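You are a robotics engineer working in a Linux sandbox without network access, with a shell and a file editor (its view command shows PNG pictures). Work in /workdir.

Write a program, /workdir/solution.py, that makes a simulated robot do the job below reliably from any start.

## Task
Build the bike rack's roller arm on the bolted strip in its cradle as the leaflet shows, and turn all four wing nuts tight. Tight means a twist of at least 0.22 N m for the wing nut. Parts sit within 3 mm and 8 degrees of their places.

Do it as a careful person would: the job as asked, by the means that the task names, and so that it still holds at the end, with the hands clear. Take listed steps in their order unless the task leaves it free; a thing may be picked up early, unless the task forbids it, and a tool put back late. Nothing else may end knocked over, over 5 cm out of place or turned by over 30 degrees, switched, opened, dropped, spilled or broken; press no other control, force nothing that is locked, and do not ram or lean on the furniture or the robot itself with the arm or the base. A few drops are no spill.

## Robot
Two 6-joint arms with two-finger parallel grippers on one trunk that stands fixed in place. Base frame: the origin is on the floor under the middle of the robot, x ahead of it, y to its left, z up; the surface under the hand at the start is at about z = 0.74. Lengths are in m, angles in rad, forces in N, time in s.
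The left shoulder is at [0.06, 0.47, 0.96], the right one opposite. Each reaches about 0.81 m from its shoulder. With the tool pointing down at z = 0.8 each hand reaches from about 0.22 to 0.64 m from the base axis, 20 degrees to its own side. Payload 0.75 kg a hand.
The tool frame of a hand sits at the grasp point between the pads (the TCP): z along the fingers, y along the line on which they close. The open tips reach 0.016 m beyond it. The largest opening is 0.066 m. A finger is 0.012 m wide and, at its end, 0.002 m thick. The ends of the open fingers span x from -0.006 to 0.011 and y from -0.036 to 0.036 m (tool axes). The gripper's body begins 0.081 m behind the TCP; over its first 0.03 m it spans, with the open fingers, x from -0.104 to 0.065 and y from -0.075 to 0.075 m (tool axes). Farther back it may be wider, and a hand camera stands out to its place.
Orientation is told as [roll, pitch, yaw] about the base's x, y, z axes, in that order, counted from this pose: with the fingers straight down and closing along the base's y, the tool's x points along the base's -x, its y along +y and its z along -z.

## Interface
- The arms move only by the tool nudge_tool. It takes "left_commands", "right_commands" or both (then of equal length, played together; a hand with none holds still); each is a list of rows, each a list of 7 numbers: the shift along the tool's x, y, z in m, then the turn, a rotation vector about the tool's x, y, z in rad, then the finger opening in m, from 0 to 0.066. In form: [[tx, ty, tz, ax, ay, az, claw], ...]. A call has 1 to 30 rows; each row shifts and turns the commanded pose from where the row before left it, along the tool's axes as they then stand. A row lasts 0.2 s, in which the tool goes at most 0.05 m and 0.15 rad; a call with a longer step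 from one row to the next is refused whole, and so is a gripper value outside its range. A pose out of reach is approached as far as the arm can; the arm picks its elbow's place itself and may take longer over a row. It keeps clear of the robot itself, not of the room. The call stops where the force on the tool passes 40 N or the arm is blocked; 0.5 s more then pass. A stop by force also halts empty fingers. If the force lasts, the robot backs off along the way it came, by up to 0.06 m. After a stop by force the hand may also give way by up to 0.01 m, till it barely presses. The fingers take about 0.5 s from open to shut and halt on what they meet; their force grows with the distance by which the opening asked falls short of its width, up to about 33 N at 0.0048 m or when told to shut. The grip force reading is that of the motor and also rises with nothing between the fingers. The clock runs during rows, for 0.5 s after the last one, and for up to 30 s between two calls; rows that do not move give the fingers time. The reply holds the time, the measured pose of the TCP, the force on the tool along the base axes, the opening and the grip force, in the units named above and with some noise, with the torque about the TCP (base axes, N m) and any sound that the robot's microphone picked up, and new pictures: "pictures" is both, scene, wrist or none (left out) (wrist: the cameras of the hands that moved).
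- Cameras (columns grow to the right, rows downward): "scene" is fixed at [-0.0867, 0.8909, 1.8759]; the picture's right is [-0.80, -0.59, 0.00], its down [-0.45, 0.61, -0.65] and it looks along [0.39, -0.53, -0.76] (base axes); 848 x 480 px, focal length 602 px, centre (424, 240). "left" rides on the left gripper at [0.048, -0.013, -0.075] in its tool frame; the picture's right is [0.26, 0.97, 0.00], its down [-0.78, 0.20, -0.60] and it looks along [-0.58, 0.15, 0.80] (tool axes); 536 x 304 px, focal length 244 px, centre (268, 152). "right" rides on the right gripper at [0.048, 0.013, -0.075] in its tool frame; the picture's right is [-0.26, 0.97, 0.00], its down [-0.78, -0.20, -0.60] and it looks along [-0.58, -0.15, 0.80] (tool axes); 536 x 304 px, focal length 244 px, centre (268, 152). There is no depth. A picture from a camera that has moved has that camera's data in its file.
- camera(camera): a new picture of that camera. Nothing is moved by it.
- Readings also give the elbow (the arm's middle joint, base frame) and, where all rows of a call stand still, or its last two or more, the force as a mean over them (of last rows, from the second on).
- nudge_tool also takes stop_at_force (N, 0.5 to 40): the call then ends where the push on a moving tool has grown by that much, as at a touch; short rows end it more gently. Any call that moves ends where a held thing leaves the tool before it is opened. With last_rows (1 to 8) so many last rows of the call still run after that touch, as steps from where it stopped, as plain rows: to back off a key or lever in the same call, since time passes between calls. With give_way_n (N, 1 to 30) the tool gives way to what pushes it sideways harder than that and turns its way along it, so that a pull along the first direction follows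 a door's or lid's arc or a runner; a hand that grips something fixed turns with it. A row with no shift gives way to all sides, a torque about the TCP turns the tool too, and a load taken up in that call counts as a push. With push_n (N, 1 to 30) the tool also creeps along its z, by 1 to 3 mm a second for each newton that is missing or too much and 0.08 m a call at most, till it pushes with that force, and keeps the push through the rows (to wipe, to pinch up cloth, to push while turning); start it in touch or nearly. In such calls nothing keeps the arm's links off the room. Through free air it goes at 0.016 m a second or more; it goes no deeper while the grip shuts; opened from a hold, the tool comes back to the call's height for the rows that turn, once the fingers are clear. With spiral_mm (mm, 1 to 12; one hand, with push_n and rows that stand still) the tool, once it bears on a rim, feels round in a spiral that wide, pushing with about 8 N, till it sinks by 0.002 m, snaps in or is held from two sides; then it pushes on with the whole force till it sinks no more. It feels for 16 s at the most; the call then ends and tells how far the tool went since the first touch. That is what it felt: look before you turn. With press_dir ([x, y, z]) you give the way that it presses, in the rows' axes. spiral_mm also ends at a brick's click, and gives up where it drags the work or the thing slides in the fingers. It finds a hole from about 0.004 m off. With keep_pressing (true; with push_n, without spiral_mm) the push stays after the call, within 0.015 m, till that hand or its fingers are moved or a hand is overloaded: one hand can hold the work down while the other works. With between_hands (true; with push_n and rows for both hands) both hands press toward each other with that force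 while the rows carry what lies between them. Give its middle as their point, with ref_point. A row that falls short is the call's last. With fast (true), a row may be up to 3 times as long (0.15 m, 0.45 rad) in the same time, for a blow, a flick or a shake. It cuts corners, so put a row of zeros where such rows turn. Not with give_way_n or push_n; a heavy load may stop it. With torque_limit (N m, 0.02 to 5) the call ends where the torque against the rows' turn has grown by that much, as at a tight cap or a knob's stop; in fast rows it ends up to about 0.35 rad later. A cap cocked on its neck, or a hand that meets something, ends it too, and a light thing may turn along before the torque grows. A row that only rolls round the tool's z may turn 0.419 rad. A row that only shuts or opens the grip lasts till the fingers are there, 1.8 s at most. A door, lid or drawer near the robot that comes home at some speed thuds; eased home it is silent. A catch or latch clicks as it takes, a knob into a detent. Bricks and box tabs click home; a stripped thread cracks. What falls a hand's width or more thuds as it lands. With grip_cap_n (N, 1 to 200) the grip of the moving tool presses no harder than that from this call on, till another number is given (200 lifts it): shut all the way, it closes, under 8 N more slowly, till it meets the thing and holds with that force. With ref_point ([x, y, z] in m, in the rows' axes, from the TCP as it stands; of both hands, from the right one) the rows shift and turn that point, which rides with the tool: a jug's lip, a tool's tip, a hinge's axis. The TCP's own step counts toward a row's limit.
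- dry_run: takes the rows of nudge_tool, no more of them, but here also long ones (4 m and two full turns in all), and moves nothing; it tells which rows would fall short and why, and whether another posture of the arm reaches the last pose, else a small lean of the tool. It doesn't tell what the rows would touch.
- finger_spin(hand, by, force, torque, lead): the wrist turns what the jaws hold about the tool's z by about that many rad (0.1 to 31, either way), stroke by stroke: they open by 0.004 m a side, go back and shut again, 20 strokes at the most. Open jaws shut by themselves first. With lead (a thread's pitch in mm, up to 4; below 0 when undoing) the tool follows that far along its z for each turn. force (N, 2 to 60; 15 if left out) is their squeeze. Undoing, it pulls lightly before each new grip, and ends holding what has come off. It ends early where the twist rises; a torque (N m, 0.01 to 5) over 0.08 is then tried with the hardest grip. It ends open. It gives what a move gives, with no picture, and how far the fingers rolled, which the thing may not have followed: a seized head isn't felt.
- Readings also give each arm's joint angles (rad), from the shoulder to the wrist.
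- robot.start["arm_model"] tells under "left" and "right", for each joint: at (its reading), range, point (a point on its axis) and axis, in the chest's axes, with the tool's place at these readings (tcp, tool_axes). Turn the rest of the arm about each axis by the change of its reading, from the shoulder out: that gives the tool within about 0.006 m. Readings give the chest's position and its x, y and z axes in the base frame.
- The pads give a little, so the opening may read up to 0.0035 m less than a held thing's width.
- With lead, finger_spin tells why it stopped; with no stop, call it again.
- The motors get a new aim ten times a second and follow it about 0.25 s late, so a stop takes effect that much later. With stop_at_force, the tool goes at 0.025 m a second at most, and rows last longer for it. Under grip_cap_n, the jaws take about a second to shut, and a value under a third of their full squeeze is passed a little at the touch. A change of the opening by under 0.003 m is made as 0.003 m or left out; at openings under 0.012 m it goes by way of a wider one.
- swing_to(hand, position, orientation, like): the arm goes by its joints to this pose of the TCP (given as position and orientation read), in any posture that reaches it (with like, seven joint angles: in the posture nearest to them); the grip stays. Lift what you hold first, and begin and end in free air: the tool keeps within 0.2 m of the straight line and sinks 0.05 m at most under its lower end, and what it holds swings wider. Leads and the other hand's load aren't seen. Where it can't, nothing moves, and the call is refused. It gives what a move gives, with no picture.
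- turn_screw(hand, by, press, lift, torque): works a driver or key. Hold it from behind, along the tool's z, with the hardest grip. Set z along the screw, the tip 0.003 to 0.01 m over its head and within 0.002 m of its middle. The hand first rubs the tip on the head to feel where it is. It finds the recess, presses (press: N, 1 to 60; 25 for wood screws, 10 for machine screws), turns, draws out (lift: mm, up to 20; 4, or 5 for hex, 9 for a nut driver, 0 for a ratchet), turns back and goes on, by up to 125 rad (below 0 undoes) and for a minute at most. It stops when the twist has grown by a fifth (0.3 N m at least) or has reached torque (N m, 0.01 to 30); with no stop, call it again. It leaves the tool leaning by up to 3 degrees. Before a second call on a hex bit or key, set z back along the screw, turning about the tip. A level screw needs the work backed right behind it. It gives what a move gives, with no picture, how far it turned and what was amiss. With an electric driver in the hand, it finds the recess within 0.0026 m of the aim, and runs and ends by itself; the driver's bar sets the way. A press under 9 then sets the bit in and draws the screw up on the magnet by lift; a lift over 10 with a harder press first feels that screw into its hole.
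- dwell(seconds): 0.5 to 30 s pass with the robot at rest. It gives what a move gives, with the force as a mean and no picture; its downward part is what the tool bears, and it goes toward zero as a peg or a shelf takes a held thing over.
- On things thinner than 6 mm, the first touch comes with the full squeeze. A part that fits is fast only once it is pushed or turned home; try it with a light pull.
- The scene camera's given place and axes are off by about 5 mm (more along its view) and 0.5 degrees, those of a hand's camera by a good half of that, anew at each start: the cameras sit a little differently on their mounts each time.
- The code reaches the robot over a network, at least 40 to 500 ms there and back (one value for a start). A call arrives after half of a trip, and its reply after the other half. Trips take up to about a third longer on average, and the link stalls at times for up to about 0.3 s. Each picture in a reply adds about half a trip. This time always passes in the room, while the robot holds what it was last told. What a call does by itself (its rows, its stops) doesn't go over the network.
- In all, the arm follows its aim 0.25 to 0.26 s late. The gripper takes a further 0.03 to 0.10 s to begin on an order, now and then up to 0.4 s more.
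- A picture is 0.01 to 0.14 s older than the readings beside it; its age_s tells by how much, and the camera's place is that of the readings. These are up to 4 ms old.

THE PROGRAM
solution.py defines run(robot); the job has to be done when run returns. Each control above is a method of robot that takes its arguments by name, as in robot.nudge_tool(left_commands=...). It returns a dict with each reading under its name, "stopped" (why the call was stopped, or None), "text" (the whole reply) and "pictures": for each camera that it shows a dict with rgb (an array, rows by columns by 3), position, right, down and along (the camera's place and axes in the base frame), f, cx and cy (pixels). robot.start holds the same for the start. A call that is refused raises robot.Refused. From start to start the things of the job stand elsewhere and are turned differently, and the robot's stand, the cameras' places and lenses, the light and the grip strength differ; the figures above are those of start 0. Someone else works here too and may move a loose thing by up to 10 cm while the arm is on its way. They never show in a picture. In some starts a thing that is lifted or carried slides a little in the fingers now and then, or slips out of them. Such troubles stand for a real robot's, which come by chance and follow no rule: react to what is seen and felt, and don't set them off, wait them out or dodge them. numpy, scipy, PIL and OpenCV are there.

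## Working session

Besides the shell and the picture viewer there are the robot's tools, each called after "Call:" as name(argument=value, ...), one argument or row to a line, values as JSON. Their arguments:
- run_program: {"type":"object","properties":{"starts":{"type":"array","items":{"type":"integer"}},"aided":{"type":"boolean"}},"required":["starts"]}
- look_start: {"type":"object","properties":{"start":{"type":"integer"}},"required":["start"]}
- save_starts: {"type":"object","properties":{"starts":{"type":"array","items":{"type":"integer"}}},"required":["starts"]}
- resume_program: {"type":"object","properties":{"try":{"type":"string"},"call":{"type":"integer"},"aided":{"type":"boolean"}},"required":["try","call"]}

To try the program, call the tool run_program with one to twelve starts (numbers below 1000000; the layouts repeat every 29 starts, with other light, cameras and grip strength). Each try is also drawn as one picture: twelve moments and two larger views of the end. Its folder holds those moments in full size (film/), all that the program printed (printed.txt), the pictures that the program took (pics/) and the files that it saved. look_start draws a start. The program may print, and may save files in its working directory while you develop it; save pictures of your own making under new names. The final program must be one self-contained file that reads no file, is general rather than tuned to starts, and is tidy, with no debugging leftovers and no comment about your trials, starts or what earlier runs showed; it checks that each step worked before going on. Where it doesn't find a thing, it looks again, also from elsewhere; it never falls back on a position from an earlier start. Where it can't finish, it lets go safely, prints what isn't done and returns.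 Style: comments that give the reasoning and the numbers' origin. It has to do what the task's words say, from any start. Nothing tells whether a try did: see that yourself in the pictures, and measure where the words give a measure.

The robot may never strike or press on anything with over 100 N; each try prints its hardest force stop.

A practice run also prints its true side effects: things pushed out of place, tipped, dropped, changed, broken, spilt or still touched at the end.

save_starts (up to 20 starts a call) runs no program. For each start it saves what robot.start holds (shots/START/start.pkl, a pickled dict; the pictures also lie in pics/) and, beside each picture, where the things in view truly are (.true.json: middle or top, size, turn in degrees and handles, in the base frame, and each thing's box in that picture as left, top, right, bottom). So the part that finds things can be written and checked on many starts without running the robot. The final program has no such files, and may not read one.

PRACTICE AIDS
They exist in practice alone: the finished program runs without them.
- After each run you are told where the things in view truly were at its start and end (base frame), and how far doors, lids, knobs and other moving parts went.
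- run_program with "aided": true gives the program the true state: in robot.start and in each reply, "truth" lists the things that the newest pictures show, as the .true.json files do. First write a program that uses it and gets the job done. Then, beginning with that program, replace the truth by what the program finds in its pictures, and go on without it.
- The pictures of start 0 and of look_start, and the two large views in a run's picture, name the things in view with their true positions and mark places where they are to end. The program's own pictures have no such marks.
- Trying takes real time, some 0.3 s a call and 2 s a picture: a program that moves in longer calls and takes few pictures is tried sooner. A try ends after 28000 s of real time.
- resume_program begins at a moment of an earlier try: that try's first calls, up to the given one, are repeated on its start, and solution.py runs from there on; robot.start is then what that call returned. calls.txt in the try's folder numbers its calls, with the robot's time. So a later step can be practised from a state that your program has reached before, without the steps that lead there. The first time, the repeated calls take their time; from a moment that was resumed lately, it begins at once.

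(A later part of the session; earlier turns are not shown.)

```bash
cd /workdir && cat src/04_view.py src/06_fit.py src/07_parts.py src/08_world.py
```

```text
# ---------------------------------------------------------------- pictures

def finger_hulls(width):
    """Two convex bodies for each finger (blade and knuckle) in the tool's axes, as the hand camera shows them."""
    blade = [[0.008, 0.0, 0.016], [-0.0016, 0.0, 0.016], [0.008, 0.0028, 0.016], [-0.0016, 0.0028, 0.016],
             [0.019, 0.006, -0.04], [0.019, 0.028, -0.04], [0.019, 0.009, -0.07], [0.019, 0.028, -0.07],
             [-0.033, 0.009, -0.07], [-0.033, 0.03, -0.07]]
    ring = np.arange(12) * np.pi / 6
    knuckle = [[0.0145 + 0.0122 * np.cos(a), y, -0.05 + 0.0122 * np.sin(a)] for a in ring for y in (0.007, 0.033)]
    knuckle += [[0.018, 0.007, -0.08], [0.018, 0.033, -0.08]]
    return [(np.array(body) + [0, width / 2, 0]) * [1, side, 1] for side in (1, -1) for body in (blade, knuckle)]


def fingertip_lines(width):
    """Points on the three straight edges that outline each fingertip in the hand camera (tool axes, measured
    in pictures), with the outward normals and the edges' directions."""
    near, far = np.array([0.008, width / 2, 0.0157]), np.array([-0.0016, width / 2, 0.0157])
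    lines = [(near, far - near, (0.2, 0.8), [0, -0.5, 1]),
             (far, [-0.36, 0.1, -1], (0.002, 0.02), [-1, -1, 0]),
             (near + [0, 0.0028, 0], [0.2, 0.446, -1], (0.002, 0.015), [1, 1, 0])]
    rows = np.array([[start + share * np.array(way), normal, unit(way)]
                     for start, way, span, normal in lines for share in np.linspace(*span, 8)])
    return np.moveaxis(np.vstack([rows, rows * [1, -1, 1]]), 1, 0)


def sample(image, uv, outside=0.0):
    """An image's values between its pixels."""
    uv = np.asarray(uv, np.float32)
    flat = uv.reshape(-1, 2)
    rows = -(-len(flat) // 1024)
    grid = np.full((max(rows, 1) * 1024, 2), -9, np.float32)
    grid[:len(flat)] = np.clip(flat, -9, 9999)
    got = cv2.remap(image, grid.reshape(-1, 1024, 2), None, cv2.INTER_LINEAR,
                    borderMode=cv2.BORDER_CONSTANT, borderValue=(outside,) * 4)
    return got.reshape((-1,) + image.shape[2:])[:len(flat)].reshape(uv.shape[:-1] + image.shape[2:])


def blur(image, sigma):
    return cv2.GaussianBlur(image.astype(np.float32), (0, 0), sigma)


def ramp(x, low, high):
    return np.clip((x - low) / (high - low), 0, 1)


def grown(mask, pixels):
    size = 2 * pixels + 1
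    return cv2.dilate(mask.astype(np.uint8), cv2.getStructuringElement(cv2.MORPH_ELLIPSE, (size, size))) > 0


class View:
    """A hand camera's picture with the arm's readings beside it."""

    def __init__(self, arm, picture):
        self.arm, self.width = arm, arm.width
        self.q = arm.inverse(camera_pose(picture) @ arm.mount.inv())
        self.rgb = np.asarray(picture["rgb"])[..., :3]
        self.f = picture["f"]
        self.centre = np.array([picture["cx"], picture["cy"]]) - 0.5
        self.play = np.zeros(6)         # this picture's own small turn and shift of the tool (joint play)
        self.update()
        self.free = self.fingerless()
        self.smooth = blur(self.rgb, 0.7)
        self.blue, self.green, self.light = self.tints()

    def update(self):
        self.tool = self.arm.true_pose(self.q).turned(self.play[:3]).shifted(self.play[3:])
        self.camera = self.tool @ self.arm.true_mount()

    def project(self, points, camera=None):
        local = (camera or self.camera).into(points)
        return self.centre + self.f * local[..., :2] / np.maximum(local[..., 2:], 1e-4)

    def rays(self, uv):
        uv = np.asarray(uv, float)
        return np.concatenate([(uv - self.centre) / self.f, np.ones(uv.shape[:-1] + (1,))], -1) @ self.camera.R.T

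    def at_height(self, uv, z):
        ray = self.rays(uv)
        return self.camera.p + ray * (z - self.camera.p[2]) / np.minimum(ray[..., 2:], -1e-3)

    def outline(self, points):
        """The mask of a convex body."""
        mask = np.zeros(self.rgb.shape[:2], np.uint8)
        points = np.asarray(points)
        points = points[self.camera.into(points)[:, 2] > 0.004]
        if len(points) > 2:
            hull = cv2.convexHull(np.round(np.clip(self.project(points), -9e3, 9e3) * 8).astype(np.int32))
            cv2.fillConvexPoly(mask, hull, 1, cv2.LINE_8, 3)
        return mask > 0

    def covers(self, body):
        return np.any([self.outline(body.pose.out(solid.corners)) for solid in body.shape.solids], 0)

    def fingerless(self):
        """1 where no finger can be in the way; the margin covers the camera's play on its mount."""
        fingers = np.any([self.outline(self.tool.out(hull)) for hull in finger_hulls(self.width)], 0)
        dark = blur(self.rgb[..., 1], 1.0) < 0.45 * np.median(self.rgb[..., 1][~fingers])
        return (~grown(grown(fingers, 2) | (grown(fingers, 12) & dark), 2)).astype(np.float32)

    def tints(self):
        """Log colour ratios against the table's wood, which takes out exposure and colour cast."""
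        log = np.log(blur(self.rgb, 0.8) + 3)
        blue, green, light = log[..., 2] - log[..., 0], log[..., 1] - log[..., 0], log[..., 1]
        wood = (self.free > 0) & (blue > -1.3) & (blue < -0.45) & (green > -0.5) & (light > 3.5)
        if wood.sum() < 200:
            wood = self.free > 0
        wood &= blue < np.percentile(blue[wood], 25) + 0.15
        blue, green, light = (x - np.median(x[wood]) for x in (blue, green, light))
        # Along the table's own grain and shading, green rises by 0.42 of blue.
        return blue, green - 0.42 * blue, light

    def slate(self):
        return ramp(self.blue, 0.45, 0.75) * ramp(-self.light, -0.35, -0.15)

    def pale(self):
        return ramp(self.light, 0.22, 0.4) * ramp(self.blue, 0.14, 0.27) * ramp(-self.blue, -0.72, -0.6)


def look(arm):
    """A picture with the arm at rest."""
    arm.send(arm.still(1), pictures="wrist")
    return View(arm, arm.reply["pictures"][arm.side])


# ---------------------------------------------------------------- fitting a shape to edges in pictures

def slide(size, ways=np.eye(3)[:2]):
    """Ways in which a pose is unsure: each row a turn vector and a shift of one standard deviation."""
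    return np.c_[np.zeros((len(ways), 3)), size * np.array(ways)]


def twist(size, ways=(UP,)):
    return np.c_[size * np.array(ways), np.zeros((len(ways), 3))]


def moved(pose, change):
    return pose.turned(change[:3]).shifted(change[3:])


class Trace:
    """The edges that some pictures show across a body's contour, up to `reach` pixels to either side."""

    STEP = 0.5

    def __init__(self, body, views, reach, others=(), most=160):
        shape, pose = body.shape, body.pose
        self.offsets = np.arange(-reach, reach + 0.01, self.STEP)
        slopes, profiles, holes = [np.zeros((0, 6))], [np.zeros((0, len(self.offsets), 2))], [np.zeros(0, bool)]
        for view in views:
            eye = view.camera.p
            shown = shape.contour(pose.into(eye))
            points = pose.out(shape.points[shown])
            keep = sample(view.free, view.project(points)) > 0.99
            for other in others:
                keep[keep] = ~other.hides(eye, points[keep] + 0.002 * unit(eye - points[keep]))
            shown = shown[keep]
            shown = shown[np.linspace(0, len(shown) - 1, min(most, len(shown))).astype(int)]
            points = pose.out(shape.points[shown])
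            uv, local = view.project(points), view.camera.into(points)
            tangent = unit(view.project(points + 1e-4 * shape.along[shown] @ pose.R.T) - uv)
            across = tangent[:, ::-1] * [1, -1]
            line = uv[:, None] + across[:, None] * np.arange(-reach - 1, reach + 1.01, self.STEP)[:, None]
            colour = sum(sample(view.smooth, line + k * tangent[:, None]) for k in (-1.2, 0, 1.2)) / 3
            change, mean = colour[:, 4:] - colour[:, :-4], (colour[:, 4:] + colour[:, :-4]) / 2 + 10
            # Shading changes only the brightness, so a change of hue counts for more.
            hue = change - dot(change, unit(mean))[..., None] * unit(mean)
            size = np.sqrt(dot(change, change) + 8 * dot(hue, hue)) * (sample(view.free, line)[:, 2:-2] > 0.5)
            profiles.append(np.dstack([size, size / norm(mean)]))
            slope = (np.c_[across, -dot(across, local[:, :2]) / local[:, 2]] * view.f / local[:, 2:]) @ view.camera.R.T
            slopes.append(np.c_[np.cross(points - pose.p, slope), slope])
            holes.append(shape.hole[shown])
        self.slope, self.hole, g = np.vstack(slopes), np.concatenate(holes), np.vstack(profiles)
        a, b, c, contrast = g[:, :-2, 0], g[:, 1:-1, 0], g[:, 2:, 0], g[:, 1:-1, 1]
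        strength = np.where((b > a) & (b >= c), ramp(contrast, 0.025, 0.1) * (0.6 + 0.4 * ramp(contrast, 0.1, 0.5)), 0)
        place = self.offsets[1:-1] + self.STEP / 2 * np.clip((a - c) / (a - 2 * b + c - 1e-9), -1, 1)
        best = np.argsort(-strength, 1)[:, :2 + int(reach / 2)]
        self.place, self.strength = np.take_along_axis(place, best, 1), np.take_along_axis(strength, best, 1)

    def match(self, offsets, sigma):
        return self.strength * np.exp(-0.5 * ((self.place - offsets[..., None]) / sigma) ** 2)

    def scores(self, changes, sigma):
        """For many changes of pose: by how much the contour meets edges more than it would by chance."""
        table = self.match(self.offsets[:, None], sigma).max(-1).T
        table = np.pad(table - table.mean(1, keepdims=True), ((0, 0), (1, 1)))
        cell = np.clip(np.round((changes @ self.slope.T - self.offsets[0]) / self.STEP) + 1, 0, table.shape[1] - 1)
        return table[np.arange(len(table)), cell.astype(int)].sum(-1)


class Fit:
    """A body's pose fitted to pictures. `unsure` holds the ways in which the first guess may be off
    (see slide and twist); `share` tells how much of the contour in view lies on edges."""

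    def __init__(self, body, views, unsure, others=(), tries=1500, stages=3):
        unsure = np.vstack(unsure)
        self.shape, amounts = body.shape, np.zeros(len(unsure))
        self.pose, self.share, self.count, self.doubt = body.pose, 0.0, 0, unsure.T @ unsure
        distance = min(norm(view.camera.p - body.pose.p) for view in views)
        size = norm(unsure[:, 3:]).max() + min(body.shape.radius, 0.04) * norm(unsure[:, :3]).max()
        reach = int(np.clip(2.2 * size * views[0].f / distance, 4, 22))
        for stage in range(stages):
            trace = Trace(Body(self.shape, self.pose), views, reach, others)
            self.count = len(trace.slope)
            if self.count < 8:
                return
            slope, step, sigma = trace.slope @ unsure.T, np.zeros(len(unsure)), max(1.0, reach / 8)
            if stage == 0:
                guesses = np.random.default_rng(0).normal(size=(tries, len(unsure))) * 1.2
                guesses[0] = 0
                score = trace.scores(guesses @ unsure, 1.3 * sigma) - 0.005 * self.count * dot(guesses, guesses)
                steps = guesses[np.argsort(-score)[:4]]
            else:
                steps = step[None]
            # Mean shift: each point is drawn to the edges near it. Neighbouring points err alike,
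            # so against the first guess each counts as good to 1.5 pixels only.
            for width in (1.3 * sigma, sigma, sigma, 0.8 * sigma, 0.8 * sigma):
                match = trace.match(steps @ slope.T, width)
                weight = match.max(-1) / 1.5 ** 2
                target = (match ** 2 * trace.place).sum(-1) / ((match ** 2).sum(-1) + 1e-30)
                matrix = np.einsum("hn,ni,nj->hij", weight, slope, slope) + np.eye(len(unsure))
                steps = np.linalg.solve(matrix, ((weight * target) @ slope - amounts)[..., None])[..., 0]
            met = trace.match(steps @ slope.T, max(0.9, 0.6 * sigma)).max(-1)
            best = (met.mean(-1) - 0.005 * dot(steps + amounts, steps + amounts)).argmax()
            amounts += steps[best]
            self.pose, self.share = moved(self.pose, steps[best] @ unsure), met[best].mean()
            self.doubt = unsure.T @ np.linalg.inv(matrix[best]) @ unsure
            reach = max(4, reach // 2)
        self.off = norm(amounts)


# ---------------------------------------------------------------- the parts

class Kind:
    """A kind of part, with its hole along z and its origin in the middle. `width` is what the fingers span.
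    The sizes are those measured in close pictures; `bevel` is what its rounded edges take off the visible length."""

    def __init__(self, name, width, length, sides=24, bevel=0.0006, shape=None):
        self.name, self.width, self.length, self.sides = name, width, length, sides
        end = length / 2 - bevel
        self.shape = shape or Shape([prism(width / 2, -end, end, sides)],
                                    [((0, 0, way * length / 2), 0.0043, way) for way in (1, -1)], 0.003)
        self.skin = np.vstack([solid.skin(0.008) for solid in self.shape.solids])


WING = np.array([(7.0, -8.8), (10.7, -8.7), (19.5, 1.7), (19.0, 8.2), (15.7, 10.2), (11.3, 8.0), (6.7, -1.0)]) / 1000
NUT = Kind("wing nut", 0.039, 0.022, sides=2, shape=Shape(
    [prism(0.0078, -0.011, -0.0016)] + [Solid([[x, way * y, z] for y, z in WING for x in (-0.0015, 0.0015)]) for way in (1, -1)],
    [((0, 0, -0.011), 0.0042, -1), ((0, 0, -0.0016), 0.0042, 1)], 0.0015))
WASHER = Kind("washer", 0.024, 0.005)
ROLLER = Kind("roller", 0.035, 0.06)
PULLEY = Kind("pulley", 0.05, 0.014)
SHORT = Kind("short spacer", 0.0353, 0.028, sides=8, bevel=0.0003)
LONG = Kind("long spacer", 0.0353, 0.071, sides=8, bevel=0.0003)

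BOLT_TIP = BOLT_TOP + 0.003             # a part first touches the bolt's rounded end here
STRIP_SEEN = np.outer(STRIP / 2 + [0.0004, 0.0004, 0], (-1, 1))      # the bright wood seems a little larger than it is


def strip_shape(origin, within=np.inf):
    """The top strip, with its origin this far along it."""
    return Shape([box(STRIP_SEEN[0], STRIP_SEEN[1] - origin, STRIP_SEEN[2])],
                 [((0, y - origin, way * STRIP[2] / 2), 0.0043, way) for y in BOLT_Y for way in (1, -1)], 0.004, within)


STRIP_SHAPE = strip_shape(0)
# Each hand deals with its own end of the top strip, as a part whose origin is in the end hole.
STRIP_ENDS = {index: Kind("top strip", STRIP[0], STRIP[2], shape=strip_shape(BOLT_Y[index], 0.16)) for index in (0, 3)}


def bolt_solid(foot, y=0.0):
    """A bolt with its chamfered end; the origin is the top of its full width."""
    ring = heading(np.arange(24) * np.pi / 12)
    return Solid(np.vstack([radius * ring + (0, y, z) for radius, z in ((0.0039, foot), (0.0039, 0), (0.0031, 0.0016))]))


def bolt_site(index, strip_top):
    """One bolt with the strip that it stands out of."""
    foot = strip_top - BOLT_TOP
    strip = box(STRIP_SEEN[0], STRIP_SEEN[1] - BOLT_Y[index], (foot - STRIP[2], foot))
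    bolts = [bolt_solid(foot, y - BOLT_Y[index]) for y in BOLT_Y]
    return Shape([strip] + bolts, [((0, y - BOLT_Y[index], foot), 0.0048, 1) for y in BOLT_Y],
                 [0.005] + [0.002 if k == index else 0.005 for k in range(4)], within=0.19)


BUILT_TOP = STRIP_TOP + LONG.length + STRIP[2]          # the top strip's upper face, once it is on
BOLT_SITES = [[bolt_site(index, top) for index in range(4)] for top in (STRIP_TOP, BUILT_TOP)]
BOLT_FACE = np.vstack([radius * heading(np.arange(12) * np.pi / 6) for radius in (0.001, 0.0022)]) + 0.0016 * UP
BOLT_ENDS = [Shape([bolt_solid(top - BOLT_TOP)], spacing=0.0015, within=0.02) for top in (STRIP_TOP, BUILT_TOP)]


def fixture_shape(fixture, kinds):
    return [box(*np.c_[centre - half, centre + half]) for owner, kind, centre, half in BLOCKS if owner == fixture and kind in kinds]


BOLTED_SHAPE = Shape(fixture_shape(CRADLE, ["strip"]) + [prism(0.004, STRIP_TOP, BOLT_TIP, 12, (0, y)) for y in BOLT_Y], spacing=0.006)
CRADLE_SHAPE = Shape(fixture_shape(CRADLE, ["plate", "stop"]), spacing=0.006)
REST_SHAPE = Shape(fixture_shape(SPARE, ["stop"]), spacing=0.006)
BOARD_SHAPE = Shape(fixture_shape(LEFT_BOARD, ["plate"]) + [prism(0.003, BOARD_TOP, z, 12, (x, y)) for x, y, z in PEGS],
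                    spacing=[0.006] + [0.002] * len(PEGS))
# The leaflet is an A3 sheet on a tent-shaped stand; its origin is under the middle of its lower edge.
LEAFLET_SHAPE = Shape([Solid([[x, y, z] for x, z in ((0, TABLE), (0.135, 1.0), (0.2, TABLE)) for y in (-0.21, 0.21)])], spacing=0.008)
# The plate that carries the arms, and the arms' turrets.
STAND_SHAPE = Shape([box((-0.3, 0.195), (-0.62, 0.62), (0.7, 0.84))] + [prism(0.09, 0.84, 1.0, 12, (0.06, y)) for y in (-0.47, 0.47)], spacing=1)
HAND_BULK = Shape([box((-0.11, 0.07), (-0.08, 0.08), (-0.24, 0.02))], spacing=1)

# What goes on which bolt, step by step as the leaflet shows.
STACKING = [[(WASHER, 0), (WASHER, 3), (SHORT, 2)],
            [(ROLLER, 0), (ROLLER, 3), (PULLEY, 2)],
            [(WASHER, 0), (WASHER, 3), (SHORT, 2)],
            [(LONG, 1)]]


class Part(Body):
    def __init__(self, kind, pose):
        super().__init__(kind.shape, pose)
        self.kind = kind
        self.score, self.views = 1.0, []        # how well it was recognised, and in which views
        self.failures = 0                       # a cost for what has gone wrong with it
        self.turns = 0.0                        # of a nut on a bolt: how far it has been turned
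        self.stops = 0                          # how often it has been put down on its way


# ---------------------------------------------------------------- the world and moves through it

def hand_skin():
    """Points all over one finger (shut, on the +y side) and over the rest of the left hand, in the tool's axes."""
    blade, knuckle = (Solid(hull) for hull in finger_hulls(0)[:2])
    fine, coarse = blade.skin(0.0035), blade.skin(0.008)
    finger = np.vstack([fine[fine[:, 2] > -0.008], coarse[coarse[:, 2] <= -0.008], knuckle.skin(0.011)])
    rail = box((-0.026, 0.026), (-0.075, 0.075), (-0.1, -0.079))
    bracket = box((-0.106, -0.028), (-0.024, 0.024), (-0.135, -0.095))
    camera = box((0.026, 0.065), (-0.025, -0.001), (-0.095, -0.068))
    body = np.vstack([solid.skin(0.011) for solid in (rail, bracket, camera)] + [prism(0.042, -0.23, -0.11, 12).skin(0.025)])
    return finger, body


FINGER_SKIN, PALM_SKIN = hand_skin()
SAFE_HEIGHT = 0.915         # above this, nothing but the leaflet is in the way


def hand_points(arm, opening, held=None):
    """The hand's points, and the margin for each: none at the fingertips, 7 mm where the model is rough."""
    finger = FINGER_SKIN + [0, opening / 2, 0]
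    points = np.vstack([finger, finger * [1, -1, 1], PALM_SKIN * [1, arm.sign, 1]])
    margin = np.interp(points[:, 2], [-0.08, -0.04, 0.005], [0.007, 0.004, 0.0])
    if held is None:
        return points, margin
    return np.vstack([points, held.pose.out(held.kind.skin)]), np.r_[margin, np.zeros(len(held.kind.skin))]


@functools.cache
def fingers_shape(width):
    return Shape([Solid(hull) for hull in finger_hulls(width)], spacing=1)


def backed(pose, distance):
    """A tool pose drawn back along its fingers."""
    return pose.shifted(-np.asarray(distance)[..., None] * pose.z)


def parking(arm):
    """Out of the other arm's way, near its own shoulder."""
    return Pose((0.25, 0.45 * arm.sign, 1.05), TOOL_DOWN)


class World:
    """What is known to stand where."""

    def __init__(self, arms, bench):
        self.arms, self.bench = arms, bench
        self.bolted = Body(BOLTED_SHAPE, bench.frame(CRADLE))
        self.cradle = Body(CRADLE_SHAPE, bench.frame(CRADLE))
        self.rest = Body(REST_SHAPE, bench.frame(SPARE))
        self.top_strip = Body(STRIP_SHAPE, bench.frame(SPARE).shifted([0, 0, 0.7685]))
        self.boards = [Body(BOARD_SHAPE, bench.frame(board)) for board in (LEFT_BOARD, RIGHT_BOARD)]
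        self.others = [Body(STAND_SHAPE, Pose())]
        self.loose = []
        self.stacks = [[] for _ in BOLT_Y]
        self.strip_on = False

    def bodies(self, but=()):
        found = [self.bolted, self.cradle, self.rest, self.top_strip] + self.boards + self.others + self.loose + sum(self.stacks, [])
        return [body for body in found if body not in but]

    def bolt(self, index):
        """The pose of a bolt's top."""
        return self.bolted.pose @ Pose((0, BOLT_Y[index], BOLT_TOP))

    def move_cradle(self, shift, yaw, pivot):
        """Notes that the cradle has moved, with all that it carries."""
        for body in [self.bolted, self.cradle] + sum(self.stacks, []) + [self.top_strip] * self.strip_on:
            body.pose = body.pose.turned(yaw * UP, pivot).shifted(shift * [1, 1, 0])

    def note_bolt(self, index, point):
        """Follows the loose cradle where a bolt is seen farther off than the arms' errors explain.
        A push on an end bolt swings it about its other end."""
        known = self.bolt(index).p
        if norm((point - known)[:2]) > 0.004:
            self.move_cradle(point - known, (known - point)[0] / (2 * BOLT_Y[index]) if index in STRIP_ENDS else 0, known)

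    def seat(self, index, kind):
        """The height at which the next part's underside comes to rest. A nut first rests on the thread's start, 7 mm under the tip."""
        return BOLT_TIP - 0.007 if kind is NUT else STRIP_TOP + sum(part.kind.length for part in self.stacks[index])

    def floor(self, points):
        """The height of the table or board under points."""
        on_board = np.any([(np.abs(board.pose.into(points)[..., :2]) < (0.14, 0.0625)).all(-1) for board in self.boards], 0)
        return np.where(on_board, BOARD_TOP, TABLE)

    def on_floor(self, tools, opening):
        """Tool poses raised until no fingertip is in the table or a board, and by how much."""
        tips = tools.out([[x, way * (opening / 2 + y), 0.016] for x in (-0.0016, 0.008) for y in (0, 0.0028) for way in (1, -1)])
        rise = np.maximum((self.floor(tips) - tips[..., 2]).max(-1), 0)
        return tools.shifted(rise[..., None] * UP), rise

    def free_spots(self, room):
        """Points of the table in front of the cradle with this much room round them."""
        points = self.cradle.pose.out([[x, y, TABLE] for x in (-0.11, -0.16) for y in np.arange(-0.3, 0.31, 0.05)])
        return points[np.min([body.gap(points + 0.005 * UP, 0.1) for body in self.bodies()], 0) > room]

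    def clearance(self, arm, poses, opening, held=None, but=(), also=(), cap=0.03):
        """For each tool pose, the least distance between the hand (with what it holds) and anything else."""
        points, margin = hand_points(arm, opening, held)
        flat = poses.out(points).reshape(-1, 3)
        gap = np.minimum(flat[:, 2] - TABLE, cap)
        for body in self.bodies(but) + list(also):
            gap = np.minimum(gap, body.gap(flat, cap))
        return (gap.reshape(-1, len(points)) - margin).min(1)

    def is_clear(self, arm, path):
        """Whether a path of motor angles keeps 15 mm from everything, or at least draws away from tight ends."""
        fine = np.vstack([np.linspace(a, b, 3, endpoint=False) for a, b in zip(path[:-1], path[1:])] + [path[-1:]])
        poses = arm.true_pose(fine)
        gaps = self.clearance(arm, poses, arm.width, arm.held, also=[Body(HAND_BULK, other.pose) for other in self.arms if other is not arm])
        gone = np.r_[0, np.cumsum(norm(np.diff(poses.p, axis=0)))]
        wanted = np.minimum(np.minimum(gaps[0] + 0.2 * gone, gaps[-1] + 0.2 * (gone[-1] - gone)), 0.015)
        return (gaps > wanted - 0.002).all()

    def raised(self, arm, pose):
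        """The motor angles along the straight way up from a pose, until the hand is over the bolts."""
        rise = max(SAFE_HEIGHT - pose.out(hand_points(arm, arm.width, arm.held)[0])[:, 2].min(), 0)
        heights = np.linspace(0, rise, int(rise / 0.025) + 2)
        return np.clip(arm.motors_for(pose.shifted(heights[:, None] * UP)), JOINT_LOW - 0.12, JOINT_HIGH + 0.05)

    def go(self, arm, goal):
        """Takes the tool to a pose: directly if that way is clear, else up, across and down."""
        direct = arm.joint_path(arm.q, arm.motors_for(goal))
        legs = [direct]
        if not self.is_clear(arm, np.vstack([arm.q, direct])):
            up, down = self.raised(arm, arm.pose), self.raised(arm, goal)[::-1]
            for pull in np.arange(0, 0.91, 0.15):
                # Leaning the shoulder back lifts the hand; the bend fades out toward both ends.
                across = arm.joint_path(up[-1], down[0])
                across = np.linspace(up[-1], down[0], len(across) + 1 + int(20 * pull))
                across[:, 1] = np.maximum(across[:, 1] - pull * np.sin(np.linspace(0, np.pi, len(across))) ** 0.7, JOINT_LOW[1])
                if self.is_clear(arm, across):
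                    break
            else:
                raise Trouble("no clear way for the arm")
            legs = [leg[1:] for leg in (up, across, down) if np.abs(leg[-1] - leg[0]).max() > 1e-4]
        for leg in legs:
            arm.follow(leg)

    def park(self, arm):
        if norm(arm.pose.p - parking(arm).p) > 0.04:
            self.go(arm, parking(arm))
```

```bash
cd /workdir && cat src/09_plan.py src/10_find.py
```

```text
# ---------------------------------------------------------------- choosing grasps

PAD_X = 0.003           # the middle of the fingertips, along the tool's x
NO_WAY = np.inf         # the cost of what can't be done
PUT_DOWN = 1.2          # the cost of putting a part down on the way; a grasp without any drawback costs 0
# Where a nut can be pinched, in its axes: the middle, the way its hub or wing runs, and the width there.
PINCHES = [((0, 0, -0.0063), (0, 1, 0), 0.016)] + [((0, way * 0.0125, 0), (0, way * 0.56, 0.83), 0.01) for way in (1, -1)]


def opening_for(width):
    return min(width + 0.012, OPEN)


def lean_of(poses):
    return angle_between(poses.z, -UP)


def pad_margin(points):
    """How far inside a fingertip's outline points of the tool's axes lie."""
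    x, back = points[..., 0], 0.0157 - points[..., 2]
    return np.min([back, 0.008 + 0.2 * back - x, x + 0.0016 + 0.36 * back], 0)


def wing_cost(grasps):
    """The more of both wing tips the pads cover, the firmer a nut sits in them."""
    tips = [[x, way * 0.0193, z] for way in (1, -1) for x in (-0.001, 0.001) for z in np.linspace(0.002, 0.008, 5)]
    covered = ramp(pad_margin(grasps.inv().out(tips)), -0.0005, 0.002).reshape(-1, 2, 10).mean(2).min(1)
    return np.where(covered > 0.3, 2 * (1 - covered) ** 2 + 0.5 * np.abs(grasps.R[:, 0, 1]), NO_WAY)


def reach_cost(arm, poses, rise):
    """What it costs an arm to work at these poses and to rise from them: nothing while its joints are well inside their limits."""
    low, high = (arm.inverse(poses.shifted(height * UP)) - arm.error[:6] for height in (0, rise))
    room = np.minimum(joint_room(low), joint_room(high) + 0.08)
    smooth = np.abs(high - low)[..., 3] < 0.9
    return np.where((room > 0.02) & smooth, 4 * np.maximum(0.22 - room, 0), NO_WAY)


def table_cost(arm, tools):
    """The same for poses near the table, where upright fingers that close level are best."""
    cost = reach_cost(arm, tools, 0.1) + 0.8 * lean_of(tools) ** 2 + 2 * tools.R[..., 2, 1] ** 2
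    return np.where(arm.room(backed(tools, 0.045)) > 0, cost, NO_WAY)


def resting(kind, foot, turned):
    """The pose of a part with these axes that touches a level surface, its middle over a point of it."""
    return Pose(foot - (kind.shape.corners @ turned[2]).min() * UP, turned)


def any_stop(world, arm, kind, grasp):
    """A pose on the free table for a part in this grasp, with the fingers about upright. None if there is none."""
    turned = TOOL_DOWN @ grasp.R.T
    if kind is NUT:         # on its foot, if a lean of the hand gets it there
        leaning = about(1, np.linspace(-0.7, 0.7, 9)) @ turned
        turned = leaning[leaning[:, 2, 2].argmax()] if leaning[:, 2, 2].max() > 0.85 else turned
    else:                   # on its end or on its side, whichever is nearer
        z = turned[:, 2]
        turned = axes(z * ([0, 0, 1] if abs(z[2]) > 0.6 else [1, 1, 0]), turned[:, 1])
    stops = [resting(kind, foot, about(2, yaw) @ turned) for foot in world.free_spots(0.05) for yaw in np.arange(8) * np.pi / 4]
    # A lying nut is taken from its wings' side, so these should point sideways, to the nearer shoulder.
    cost = np.array([table_cost(arm, stop @ grasp) + abs(norm(stop.p - arm.shoulder) - 0.47)
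                     - (kind is NUT) * stop.z[1] * np.sign(stop.p[1]) for stop in stops])
    clear = (stops[k] for k in np.argsort(cost) if cost[k] < NO_WAY
             and world.clearance(arm, (stops[k] @ grasp).shifted(0.01 * UP)[None], opening_for(kind.width))[0] > 0.004)
    return next(clear, None)


class Grasps:
    """All ways to hold a kind of part, as tool poses in the part's axes. The fingers always close across the
    hole's axis, so that the hole stays free; a nut is held by its wing tips. A `style` is a lean of the fingers
    against that axis with a place of the pads on the part. Turns of the part multiply each style."""

    def __init__(self, kind):
        end = kind.length / 2
        # A hold: the height on the part, the place on the pads (the tool's x and z) that meets it there, and a cost.
        if kind is NUT:
            holds = [(0.005, PAD_X + x, z, 0.0) for x in (-0.0025, 0, 0.0025) for z in (0.0125, 0.0095, 0.0065)]
        elif end < 0.01:
            holds = [(0.0, PAD_X, 0.0135, 0.3), (0.0, PAD_X, 0.0105, 0.0)]
        else:
            upper = max(end - 0.014, 0.003)
            holds = [(upper, PAD_X, 0.002, 0.0), (upper, PAD_X, 0.008, 0.15), (upper, PAD_X, 0.012, 0.7), (end - 0.008, PAD_X, 0.008, 0.35)]
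        lean, height, x, z, cost = np.array([(a, *hold) for a in np.radians(np.arange(-120, 121, 7.5)) for hold in holds]).T
        tool = about(1, -lean) @ TOOL_DOWN
        self.styles = Pose(height[:, None] * UP - apply(tool, np.c_[x, 0 * x, z]), tool)
        if kind is NUT:     # friction holds a nut whose wings are askew by 10 degrees
            turns = about(2, np.add.outer([0, np.pi], [-0.17, 0, 0.17]).ravel())
        else:
            turns = about(2, np.linspace(0, 2 * np.pi, 8 if kind.sides == 8 else 36, endpoint=False))
            turns = np.vstack([turns, about(0, np.pi) @ turns])
        self.style, which = (index.ravel() for index in np.indices((len(lean), len(turns))))
        self.turn = turns[which]
        self.poses = Pose(np.zeros(3), self.turn) @ self.styles[self.style]
        self.cost = cost[self.style]


GRASPS = {kind: Grasps(kind) for kind in (WASHER, ROLLER, PULLEY, SHORT, LONG, NUT)}


class Move:
    """A part with the arm that takes it, the grasp (the tool's pose in the part's axes), the width that the fingers
    close on, and the pose at which it is put down (None: on the bolt)."""

    def __init__(self, cost, part=None, arm=None, grasp=None, width=None, stop=None):
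        self.cost, self.part, self.arm, self.grasp, self.width, self.stop = cost, part, arm, grasp, width, stop


class Planner:
    """Weighs the ways to get a part of one kind from where it lies onto a bolt."""

    def __init__(self, world, kind, index):
        self.world, self.kind, self.index, self.grasps = world, kind, index, GRASPS[kind]
        self.style_cost = functools.cache(lambda arm, style: self.setting(arm, self.grasps.styles[style], 4)[0])
        self.least_cost = functools.cache(lambda arm: self.hovers(arm, self.grasps.styles[:, None])[1].min(1))

    def options(self, arm, pose):
        """The grasps that an arm can reach on a part lying at this pose: their numbers, the tool's poses, and a first cost."""
        index = np.flatnonzero(self.grasps.poses.z @ pose.R[2] < -0.5)
        tools, short = self.world.on_floor(pose @ self.grasps.poses[index], opening_for(self.kind.width))
        cost = table_cost(arm, tools) + self.grasps.cost[index] + (wing_cost(pose.inv() @ tools) if self.kind is NUT else 300 * short)
        good = (cost < NO_WAY) & (short < (0.004 if self.kind is NUT else 0.001))
        return index[good], tools[good], cost[good]

    def hovers(self, arm, grasp):
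        """The tool poses that hold the part over the bolt, all round it, with a first cost for each."""
        bolt = self.world.bolt(self.index).p
        tools = Pose((*bolt[:2], BOLT_TIP + self.kind.length / 2), about(2, np.arange(48) * np.pi / 24)) @ grasp
        # The camera has to look down at the strip to tell where the bolt is. A nut needs the best of views, as it sits on the tip only.
        sight = (tools.R @ arm.mount.z)[..., 2]
        cost = reach_cost(arm, tools.shifted(-0.008 * UP), 0.045) + 0.35 * lean_of(tools) ** 2 + 4 * np.maximum(sight + 0.35, 0)
        return tools, np.where((self.kind is NUT) & (lean_of(tools) > 0.7), NO_WAY, cost)

    def setting(self, arm, grasp, tries=8):
        """The best way to set the part, held by this grasp, on the bolt: its cost, the tool's axes, and the height
        to which the part's underside can be lowered."""
        world, kind = self.world, self.kind
        seat = world.seat(self.index, kind)
        tools, cost = self.hovers(arm, grasp)
        drops = np.linspace(0, BOLT_TIP - seat, int((BOLT_TIP - seat) / 0.007) + 2)
        best = (NO_WAY, None, None)
        for k in np.argsort(cost)[:2 * tries:2]:
            if cost[k] >= best[0]:
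                break
            down = tools[k].shifted(-drops[:, None] * UP)
            gap = np.minimum(world.clearance(arm, down, opening_for(kind.width)), world.clearance(arm, down, kind.width))
            free = np.logical_and.accumulate((gap > 0.003) & (arm.room(down) > 0)).sum()
            if free and drops[free - 1] >= min(0.018, drops[-1]):
                fall = drops[-1] - drops[free - 1]
                total = cost[k] + 15 * max(fall - 0.02, 0)
                if total < best[0]:
                    best = (total, tools.R[k], seat + fall)
        return best

    def crowding(self, arm, part, tools, width):
        """The cost of what stands near the hand at these poses on a part, and on its way to them."""
        world, wide = self.world, opening_for(width)
        cost = np.where(world.clearance(arm, tools, wide, but=[part]) > -0.0005, 0.0, NO_WAY)
        # The fingertips may touch the table. With the hand 4 mm higher, what is left near it stands beside it.
        lifted = tools.shifted(0.004 * UP)
        gap = np.full(len(cost), 0.01)
        for poses, opening, but in ((lifted, wide, []), (lifted, width, [part]), (backed(lifted, 0.015), wide, []),
                                    (backed(lifted, 0.04), wide, []), (lifted.shifted(0.02 * UP), wide, [part])):
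            live = np.flatnonzero((cost < NO_WAY) & (gap > 0.0012))
            if len(live):
                gap[live] = np.minimum(gap[live], world.clearance(arm, poses[live], opening, but=but))
        return np.where(gap > 0.0012, cost + 250 * np.maximum(0.004 - gap, 0), NO_WAY)

    def direct(self, arm, part, limit):
        """The cheapest grasp on a part that also sets it on the bolt. The dear checks are made in order of promise."""
        index, tools, cost = self.options(arm, part.pose)
        style = self.grasps.style[index]
        bound = cost + self.least_cost(arm)[style]
        order, best = np.argsort(bound), Move(limit)
        for first in range(0, min(len(order), 800), 20):
            batch = order[first:first + 20]
            batch = batch[bound[batch] < best.cost]
            if len(batch) == 0:
                break
            for k, crowded in zip(batch, self.crowding(arm, part, tools[batch], self.kind.width)):
                if bound[k] + crowded < best.cost and cost[k] + crowded + self.style_cost(arm, style[k]) < best.cost:
                    best = Move(cost[k] + crowded + self.style_cost(arm, style[k]), part, arm, part.pose.inv() @ tools[k], self.kind.width)
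        return best

    def onward(self, pose):
        """A first cost of taking the part from this pose to the bolt."""
        options = [(arm, *self.options(arm, pose)) for arm in self.world.arms]
        return min((cost + self.least_cost(arm)[self.grasps.style[index]]).min(initial=NO_WAY) for arm, index, _, cost in options)

    def stops(self):
        """Poses on the free table at which a part can be put down, with the cost of going on from there."""
        kind, stops = self.kind, []
        yaws = about(2, np.arange(12) * np.pi / 6)
        for foot in self.world.free_spots(kind.shape.radius * 0.6 + 0.035):
            if kind is NUT:
                # A nut's weight is so low that it falls onto its foot from a tilt of up to 45 degrees.
                onward = min(self.onward(resting(kind, foot, yaw)) for yaw in yaws[:6:2])
                stops += [(onward + extra, resting(kind, foot, yaw @ about(1, tilt)))
                          for yaw in yaws for tilt, extra in ((0, 0), (0.25, 0.05), (0.45, 0.3), (0.6, 0.9))]
            else:
                turns = [yaws[0]] + [yaw @ about(0, np.pi / 2) for yaw in yaws[:6] if kind.length > kind.width]
                stops += [(self.onward(pose), pose) for pose in (resting(kind, foot, turned) for turned in turns)]
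        return sorted(stops, key=lambda stop: stop[0])

    def detour(self, arm, part, limit):
        """The cheapest move of a part to a place on the table from which the job goes on well."""
        kind, grasps, best = self.kind, self.grasps, Move(limit)
        index, tools, cost = self.options(arm, part.pose)
        few = np.argsort(cost)[:500]
        if len(few) == 0:
            return best
        cost[few] += self.crowding(arm, part, tools[few], kind.width)
        # Only the style matters for putting down, so the cheapest grasp of each will do.
        pick, pick_cost = np.zeros(len(grasps.styles.p), int), np.full(len(grasps.styles.p), NO_WAY)
        for k in few[np.argsort(-cost[few])]:
            pick[grasps.style[index[k]]], pick_cost[grasps.style[index[k]]] = k, cost[k] + PUT_DOWN
        for onward, pose in self.stops:
            if onward + pick_cost.min() >= best.cost:
                break
            down, down_tools, down_cost = self.options(arm, pose)
            # Putting down needs less care than taking, so it counts half.
            total = onward + pick_cost[grasps.style[down]] + 0.5 * down_cost
            batch = np.argsort(total)[:12]
            batch = batch[total[batch] < best.cost]
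            if len(batch):
                total = total[batch] + 0.5 * self.crowding(arm, Part(kind, pose), down_tools[batch].shifted(0.002 * UP), kind.width)
                if total.min() < best.cost:
                    put = down[batch[total.argmin()]]
                    take = pick[grasps.style[put]]
                    best = Move(total.min(), part, arm, part.pose.inv() @ tools[take], kind.width,
                                pose @ Pose(R=grasps.turn[put] @ grasps.turn[index[take]].T))
        return best

    def rescue(self, arm, nut, limit):
        """A nut that lies against a peg or over a board's edge can't be taken by its wing tips.
        It is pinched by its hub or by one wing and laid on the free table."""
        world, best = self.world, Move(limit)
        leans = np.radians(np.arange(-40, 41, 10))
        for middle, along, width in PINCHES if self.kind is NUT else ():
            level = axes(-UP, np.outer([1, -1], np.cross(UP, nut.pose.R @ along)))
            turns = (level[:, None, None] @ about(1, leans)[:, None] @ about(0, leans[2:-2])).reshape(-1, 3, 3)
            point = nut.pose.out(middle)
            pads = [[PAD_X + x, 0, z] for x in (-0.002, 0, 0.002) for z in (0.01, 0.013)]
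            tools = Pose(np.vstack([point - apply(turns, pad) for pad in pads]), np.vstack([turns] * len(pads)))
            tools = world.on_floor(tools, opening_for(width))[0]
            # Two more moves follow this one. The hub is the surer hold.
            cost = 2 * PUT_DOWN + 0.7 + 80 * (0.016 - width) + table_cost(arm, tools) + 250 * np.maximum(0.004 - pad_margin(tools.inv().out([point])[:, 0]), 0)
            few = np.argsort(cost)[:120]
            cost = cost[few] + self.crowding(arm, nut, tools[few], width)
            if cost.min() < best.cost:
                best = Move(cost.min(), nut, arm, nut.pose.inv() @ tools[few[cost.argmin()]], width)
        if best.part:
            best.stop = any_stop(world, arm, NUT, best.grasp)
        return best if best.stop else Move(limit)

    def plan(self, parts):
        """Chooses one of these parts, an arm and a grasp. If no arm can bring it to the bolt well in one go,
        it also chooses a pose on the table at which the part is to be put down first."""
        best = Move(NO_WAY)
        for way, least in ((self.direct, 0), (self.rescue, 3.1), (self.detour, 2.0)):
            for part, arm in sorted(((part, arm) for part in parts for arm in self.world.arms),
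                                    key=lambda pair: norm(pair[0].pose.p - pair[1].shoulder)):
                extra = part.failures + (1.5 * part.stops if least else 0)
                if best.cost > least + extra:
                    move = way(arm, part, best.cost - extra)
                    if move.part:
                        best, move.cost = move, move.cost + extra
        return best


# ---------------------------------------------------------------- finding things

def evidence(view, kind):
    """How much each pixel looks like this kind of part. The limits are those of the parts' tints against the
    table's in many pictures: nylon and steel are grey, plywood is striped, the roller yellower, the pulley red."""
    if kind is PULLEY:
        return ramp(-view.green, 0.1, 0.25)
    if kind is ROLLER:
        return ramp(view.green, 0.003, 0.022) * ramp(-view.blue, -0.3, -0.18)
    texture = blur(norm(np.dstack(np.gradient(np.log(blur(view.rgb, 0.5).mean(2) + 6)))), 1.5)
    busy = ramp(texture / np.percentile(texture[view.free > 0], 30), 1.9, 4.8)
    if kind is WASHER:
        return ramp(view.light, 0.1, 0.35) * ramp(view.blue, 0.38, 0.5) * ramp(-view.blue, -0.85, -0.75)
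    if kind is NUT:
        return np.maximum(busy, ramp(view.light, 0.1, 0.35)) * ramp(view.blue, 0.2, 0.4) * ramp(-view.blue, -0.85, -0.74)
    return busy * ramp(-view.blue, -0.5, -0.38) * ramp(view.green, -0.08, -0.04)


def interior(kind):
    """Points that fill a part, short of its faces."""
    points = np.random.default_rng(0).uniform(-1, 1, (6000, 3)) * np.abs(kind.shape.corners).max(0)
    return points[np.min([solid.gap(points) for solid in kind.shape.solids], 0) < -0.0008][:60]


INTERIORS = {kind: interior(kind) for kind in GRASPS}


def nut_score(fit, views):
    """How surely a fit on the top strip shows a nut: over 0.53 for a nut, under 0.47 for the bare bolt."""
    inside = fit.pose.out(INTERIORS[NUT])
    return fit.share + 0.3 * np.mean([sample(evidence(view, NUT).astype(np.float32), view.project(inside)).mean() for view in views])


def guesses(kind, foot):
    """The poses in which a part may be met over a point of a board or of the table."""
    yaws = about(2, np.arange(12) * np.pi / 6)
    turns = [yaws[0]]
    if kind is NUT:     # upright; on a wing's edge; on the side of its hub and one wing; on both wing tips; with these down over a board's edge
        turns = [*yaws[:6]] + [yaw @ about(1, tilt) @ about(2, roll) for yaw in yaws for tilt, roll in
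                               ((0.8, np.pi / 2), (np.pi / 2, -0.33), (np.pi / 2, 0.33), (2.04, 0), (2.4, 0))]
    if kind in (SHORT, PULLEY):         # leaning on a peg or on a board's edge
        turns += [yaw @ about(1, 0.35) for yaw in yaws[::2]]
    if kind in (SHORT, ROLLER, LONG):
        turns += [yaw @ about(0, np.pi / 2) for yaw in yaws[:6]]
    poses = [resting(kind, foot, turned) for turned in turns]
    return poses + [poses[0].shifted(0.008 * UP)] * (kind in (WASHER, PULLEY))          # on a peg's collar


class Search:
    """Finds loose parts in some views: first by their colours, where all views agree, then by their edges."""

    def __init__(self, world, views):
        self.world, self.views = world, views
        self.evidence = functools.cache(lambda view, kind: evidence(view, kind).astype(np.float32))
        fixed = [body for body in world.bodies() if body not in world.boards + world.loose]
        self.open = {}
        for view in views:
            covered = np.any([view.covers(body) for body in fixed], 0)
            # The boards' own edges and pegs would pass for parts.
            plates, pegs = (np.any([view.outline(board.pose.out(solid.corners)) for board in world.boards
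                                    for solid in BOARD_SHAPE.solids[which]], 0) for which in (slice(1), slice(1, None)))
            doubtful = (grown(plates, 3) & grown(~plates, 3)) | grown(pegs, 1)
            self.open[view] = view.free * ~grown(covered, 3) * np.where(doubtful, 0.1, 1).astype(np.float32)

    def agreement(self, kind, points, views):
        """The mean evidence for points; near views count most, and what few views see counts less."""
        total = weights = 0
        for view in views:
            uv = view.project(points)
            weight = sample(self.open[view], uv) * np.minimum((0.33 / norm(points - view.camera.p)) ** 3, 1.5)
            total, weights = total + weight * sample(self.evidence(view, kind), uv), weights + weight
        return total / (weights + 0.15)

    def spots(self, kind, middle, reach):
        """Places that may hold such a part, the likeliest first."""
        step = 0.004
        cells = np.stack(np.meshgrid(*[np.arange(-r, r, step) for r in reach], 0.0, indexing="ij"), -1)[:, :, 0] + [*middle[:2], 0]
        height = 0.753 if kind is NUT else 0.757 if kind.length < 0.02 else 0.762
        score = blur(self.agreement(kind, cells + height * UP, self.views), 0.2 * kind.width / step)
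        # The table begins 0.25 m in front of the cradle; what lies on the floor beyond it is of no account.
        score[self.world.cradle.pose.into(cells)[..., 0] < -0.235] = 0
        peaks = (score > 0.2) & (score >= cv2.dilate(score, np.ones((7, 7), np.uint8)))
        return cells[peaks][np.argsort(-score[peaks])] + height * UP

    def nearest(self, point, count=5):
        seen = [view for view in self.views if sample(self.open[view], view.project(point + 0.01 * CORNERS)).mean() > 0.5]
        return sorted(seen, key=lambda view: norm(view.camera.p - point))[:count]

    def judge(self, kind, fit, views):
        """From 0 to 1: edges along the contour, the right colour inside, and resting on something."""
        colour = self.agreement(kind, fit.pose.out(INTERIORS[kind]), views).mean()
        skin = fit.pose.out(kind.skin)
        under = (skin[:, 2] - self.world.floor(skin)).min()
        return fit.share * ramp(colour, 0.15, 0.65) ** 0.5 * (1 - 0.5 * ramp(-under, 0.002, 0.008) - 0.5 * ramp(under, 0.009, 0.02))

    def part_at(self, kind, spot, others):
        """The part of this kind that best explains the views round a spot."""
        views = self.nearest(spot)
        if not views:
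            return None
        foot = np.r_[spot[:2], self.world.floor(spot)]
        shifts = np.array([[x, y, 0] for x in np.linspace(-1, 1, 9) for y in np.linspace(-1, 1, 9)]) * 0.45 * kind.shape.radius
        starts = []
        for pose in guesses(kind, foot):
            fill = self.agreement(kind, pose.out(INTERIORS[kind]) + shifts[:, None], views).mean(1)
            starts.append((fill.max(), pose.shifted(shifts[fill.argmax()])))
        starts.sort(key=lambda start: -start[0])
        unsure = [slide(0.004), slide(0.002, [UP]), twist(0.16), twist(0.12, np.eye(3)[:2])]
        fits = [Fit(Part(kind, pose), views, unsure, others, 1000, 1) for _, pose in starts[:30 if kind is NUT else 7]]
        fits.sort(key=lambda fit: -self.judge(kind, fit, views))
        fits = [Fit(Part(kind, fit.pose), views, [0.6 * way for way in unsure], others, 500, 2) for fit in fits[:4]]
        best = max(fits, key=lambda fit: self.judge(kind, fit, views))
        part = Part(kind, best.pose)
        part.score, part.views = self.judge(kind, best, views), views
        return part

    def parts(self, wanted, middle, reach, known=()):
        """Up to the wanted number of each kind. Those that are easiest to tell come first; each then hides what is behind it."""
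        found = []
        for kinds in ((PULLEY,), (WASHER,), (ROLLER, LONG, SHORT), (NUT,)):
            taken, rivals = list(known) + found, []
            for kind in kinds:
                spots = [spot for spot in self.spots(kind, middle, reach) if all(part.gap(spot[None], 1)[0] > 0.003 for part in taken)]
                rivals += [self.part_at(kind, spot, taken) for spot in spots[:2 * wanted[kind] + 4 if wanted[kind] else 0]]
            for part in sorted(filter(None, rivals), key=lambda part: -part.score):
                inside = part.pose.out(INTERIORS[part.kind])
                apart = all((other.gap(inside, 1) < 0).mean() < 0.1 and norm(other.pose.p - part.pose.p) > 0.015 for other in list(known) + found)
                if part.score > 0.3 and apart and sum(other.kind is part.kind for other in found) < wanted[part.kind]:
                    found.append(part)
        return found


def find_leaflet(world, views):
    """The leaflet's stand, from its white face against the table in front of it and beside it."""
    white = [blur(ramp(view.light, 0.1, 0.35) * ramp(view.blue, 0.3, 0.45), 2) for view in views]
    face = [[0.52 * h, y, TABLE + h] for h in (0.012, 0.05, 0.1) for y in np.linspace(-0.2, 0.2, 7)]
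    ground = [[-0.012, y, TABLE] for y in np.linspace(-0.2, 0.2, 7)] + [[0.52 * h, y, TABLE + h] for h in (0.012, 0.05, 0.1) for y in (-0.225, 0.225)]

    def contrast(places):
        points = Pose(places * [1, 1, 0], about(2, places[:, 2])).out(face + ground)
        total = weights = 0
        for view, image in zip(views, white):
            uv = view.project(points)
            total, weights = total + sample(image * view.free, uv), weights + sample(view.free, uv)
        mean = total / (weights + 0.3)
        return mean[:, :len(face)].mean(1) - mean[:, len(face):].mean(1)

    place = world.bench.places[CRADLE] + [0.25, 0, 0]
    for span in ([0.15, 0.4, 0.45], [0.03, 0.05, 0.1]):
        places = place + np.stack(np.meshgrid(*[np.linspace(-s, s, 17) for s in span]), -1).reshape(-1, 3)
        score = contrast(places)
        place = places[score.argmax()]
    if score.max() < 0.25:
        raise Trouble("the leaflet is not to be seen")
    return Body(LEAFLET_SHAPE, Pose(place * [1, 1, 0], about(2, place[2])))


def look_pose(arm, target, facing, distance, tilt, lowest=0.925):
    """A tool pose that shows a point clear of the fingers, which is 19 degrees from the middle of the picture.
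    The tool leans outward as far as its reach needs; unless told otherwise, it stays above the bolts."""
    ray = arm.mount.R @ unit([0, -0.336, 1])
    outward = np.cross(unit((target - arm.shoulder) * [1, 1, 0]), UP)
    for lean in np.arange(0, 0.7, 0.05):
        tool = turn(lean * outward) @ about(2, facing) @ about(1, -tilt) @ TOOL_DOWN
        pose = Pose(target - tool @ (distance * ray + arm.mount.p), tool)
        if arm.room(pose) > 0.02 and pose.p[2] > lowest:
            return pose
    return None


def survey(arms, offset):
    """Calibrates both arms on the fixtures, and gives the world with the views that were taken of it.
    `offset` shifts all viewpoints sideways."""
    bench, views = Bench(arms), []

    def visit(arm, poses):
        taken = []
        for pose in filter(None, poses):
            arm.swing(pose.shifted([0, offset * arm.sign, 0]))
            taken.append(look(arm))
        arm.swing(parking(arm))
        return taken

    for arm in arms:
        arm.error = np.zeros(len(ERROR_SIZE))
        arm.swing(parking(arm))
    # Nothing is known yet, so the first looks are from over the leaflet's height. Their many wrist poses tell its offsets apart.
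    for arm in arms:
        own = visit(arm, [Pose((x, arm.sign * y, 1.05), about(2, arm.sign * facing) @ about(1, -tilt) @ TOOL_DOWN)
                          for x, y, facing, tilt in ((0.3, 0.22, 0, 0), (0.42, 0.22, 0, 0), (0.46, 0.42, 0, 0.2),
                                                     (0.33, 0.48, -0.9, 0), (0.45, 0.45, -1.57, 0), (0.4, 0.2, 1.2, 0))])
        bench.mounts[arm] = fit_mount(arm, own)
        bench.rough_wrist(arm, own)
        views += own
    bench.locate(views)
    bench.adjust(views, (10, 6, 3, 2))
    # Closer looks at each peg board and at each half of the cradle, placed from the cradle's middle.
    for arm in arms:
        views += visit(arm, [look_pose(arm, np.r_[bench.places[CRADLE, :2] + (x, arm.sign * y), 0.755], arm.sign * facing, 0.29, tilt)
                             for x, y, facing, tilt in ((-0.165, 0.39, 0, 0), (-0.025, 0.39, 0, 0), (0.115, 0.39, 0, 0),
                                                        (0.05, 0.48, -1.5, 0), (-0.05, 0.27, -1.5, 0), (-0.1, 0.36, 1.0, 0.2),
                                                        (0.02, 0.22, 0, -0.15), (0.03, 0.16, -0.8, 0.1), (0.02, 0.03, -0.4, 0.2))])
    bench.adjust(views, (5, 3, 2))
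    # The long edges have brought both arms into one frame. Only now can the strips' ends be trusted, one seen by each arm.
    bench.locate(views)
    bench.ends = True
    if not any(bench.adjust(views, (10, 6, 3, 2)) > 0.8 and bench.ends_fit(views) for _ in range(3)):
        raise Trouble("the pictures do not agree on where the fixtures are")
    world = World(arms, bench)
    world.others.append(find_leaflet(world, views))
    return world, views
```

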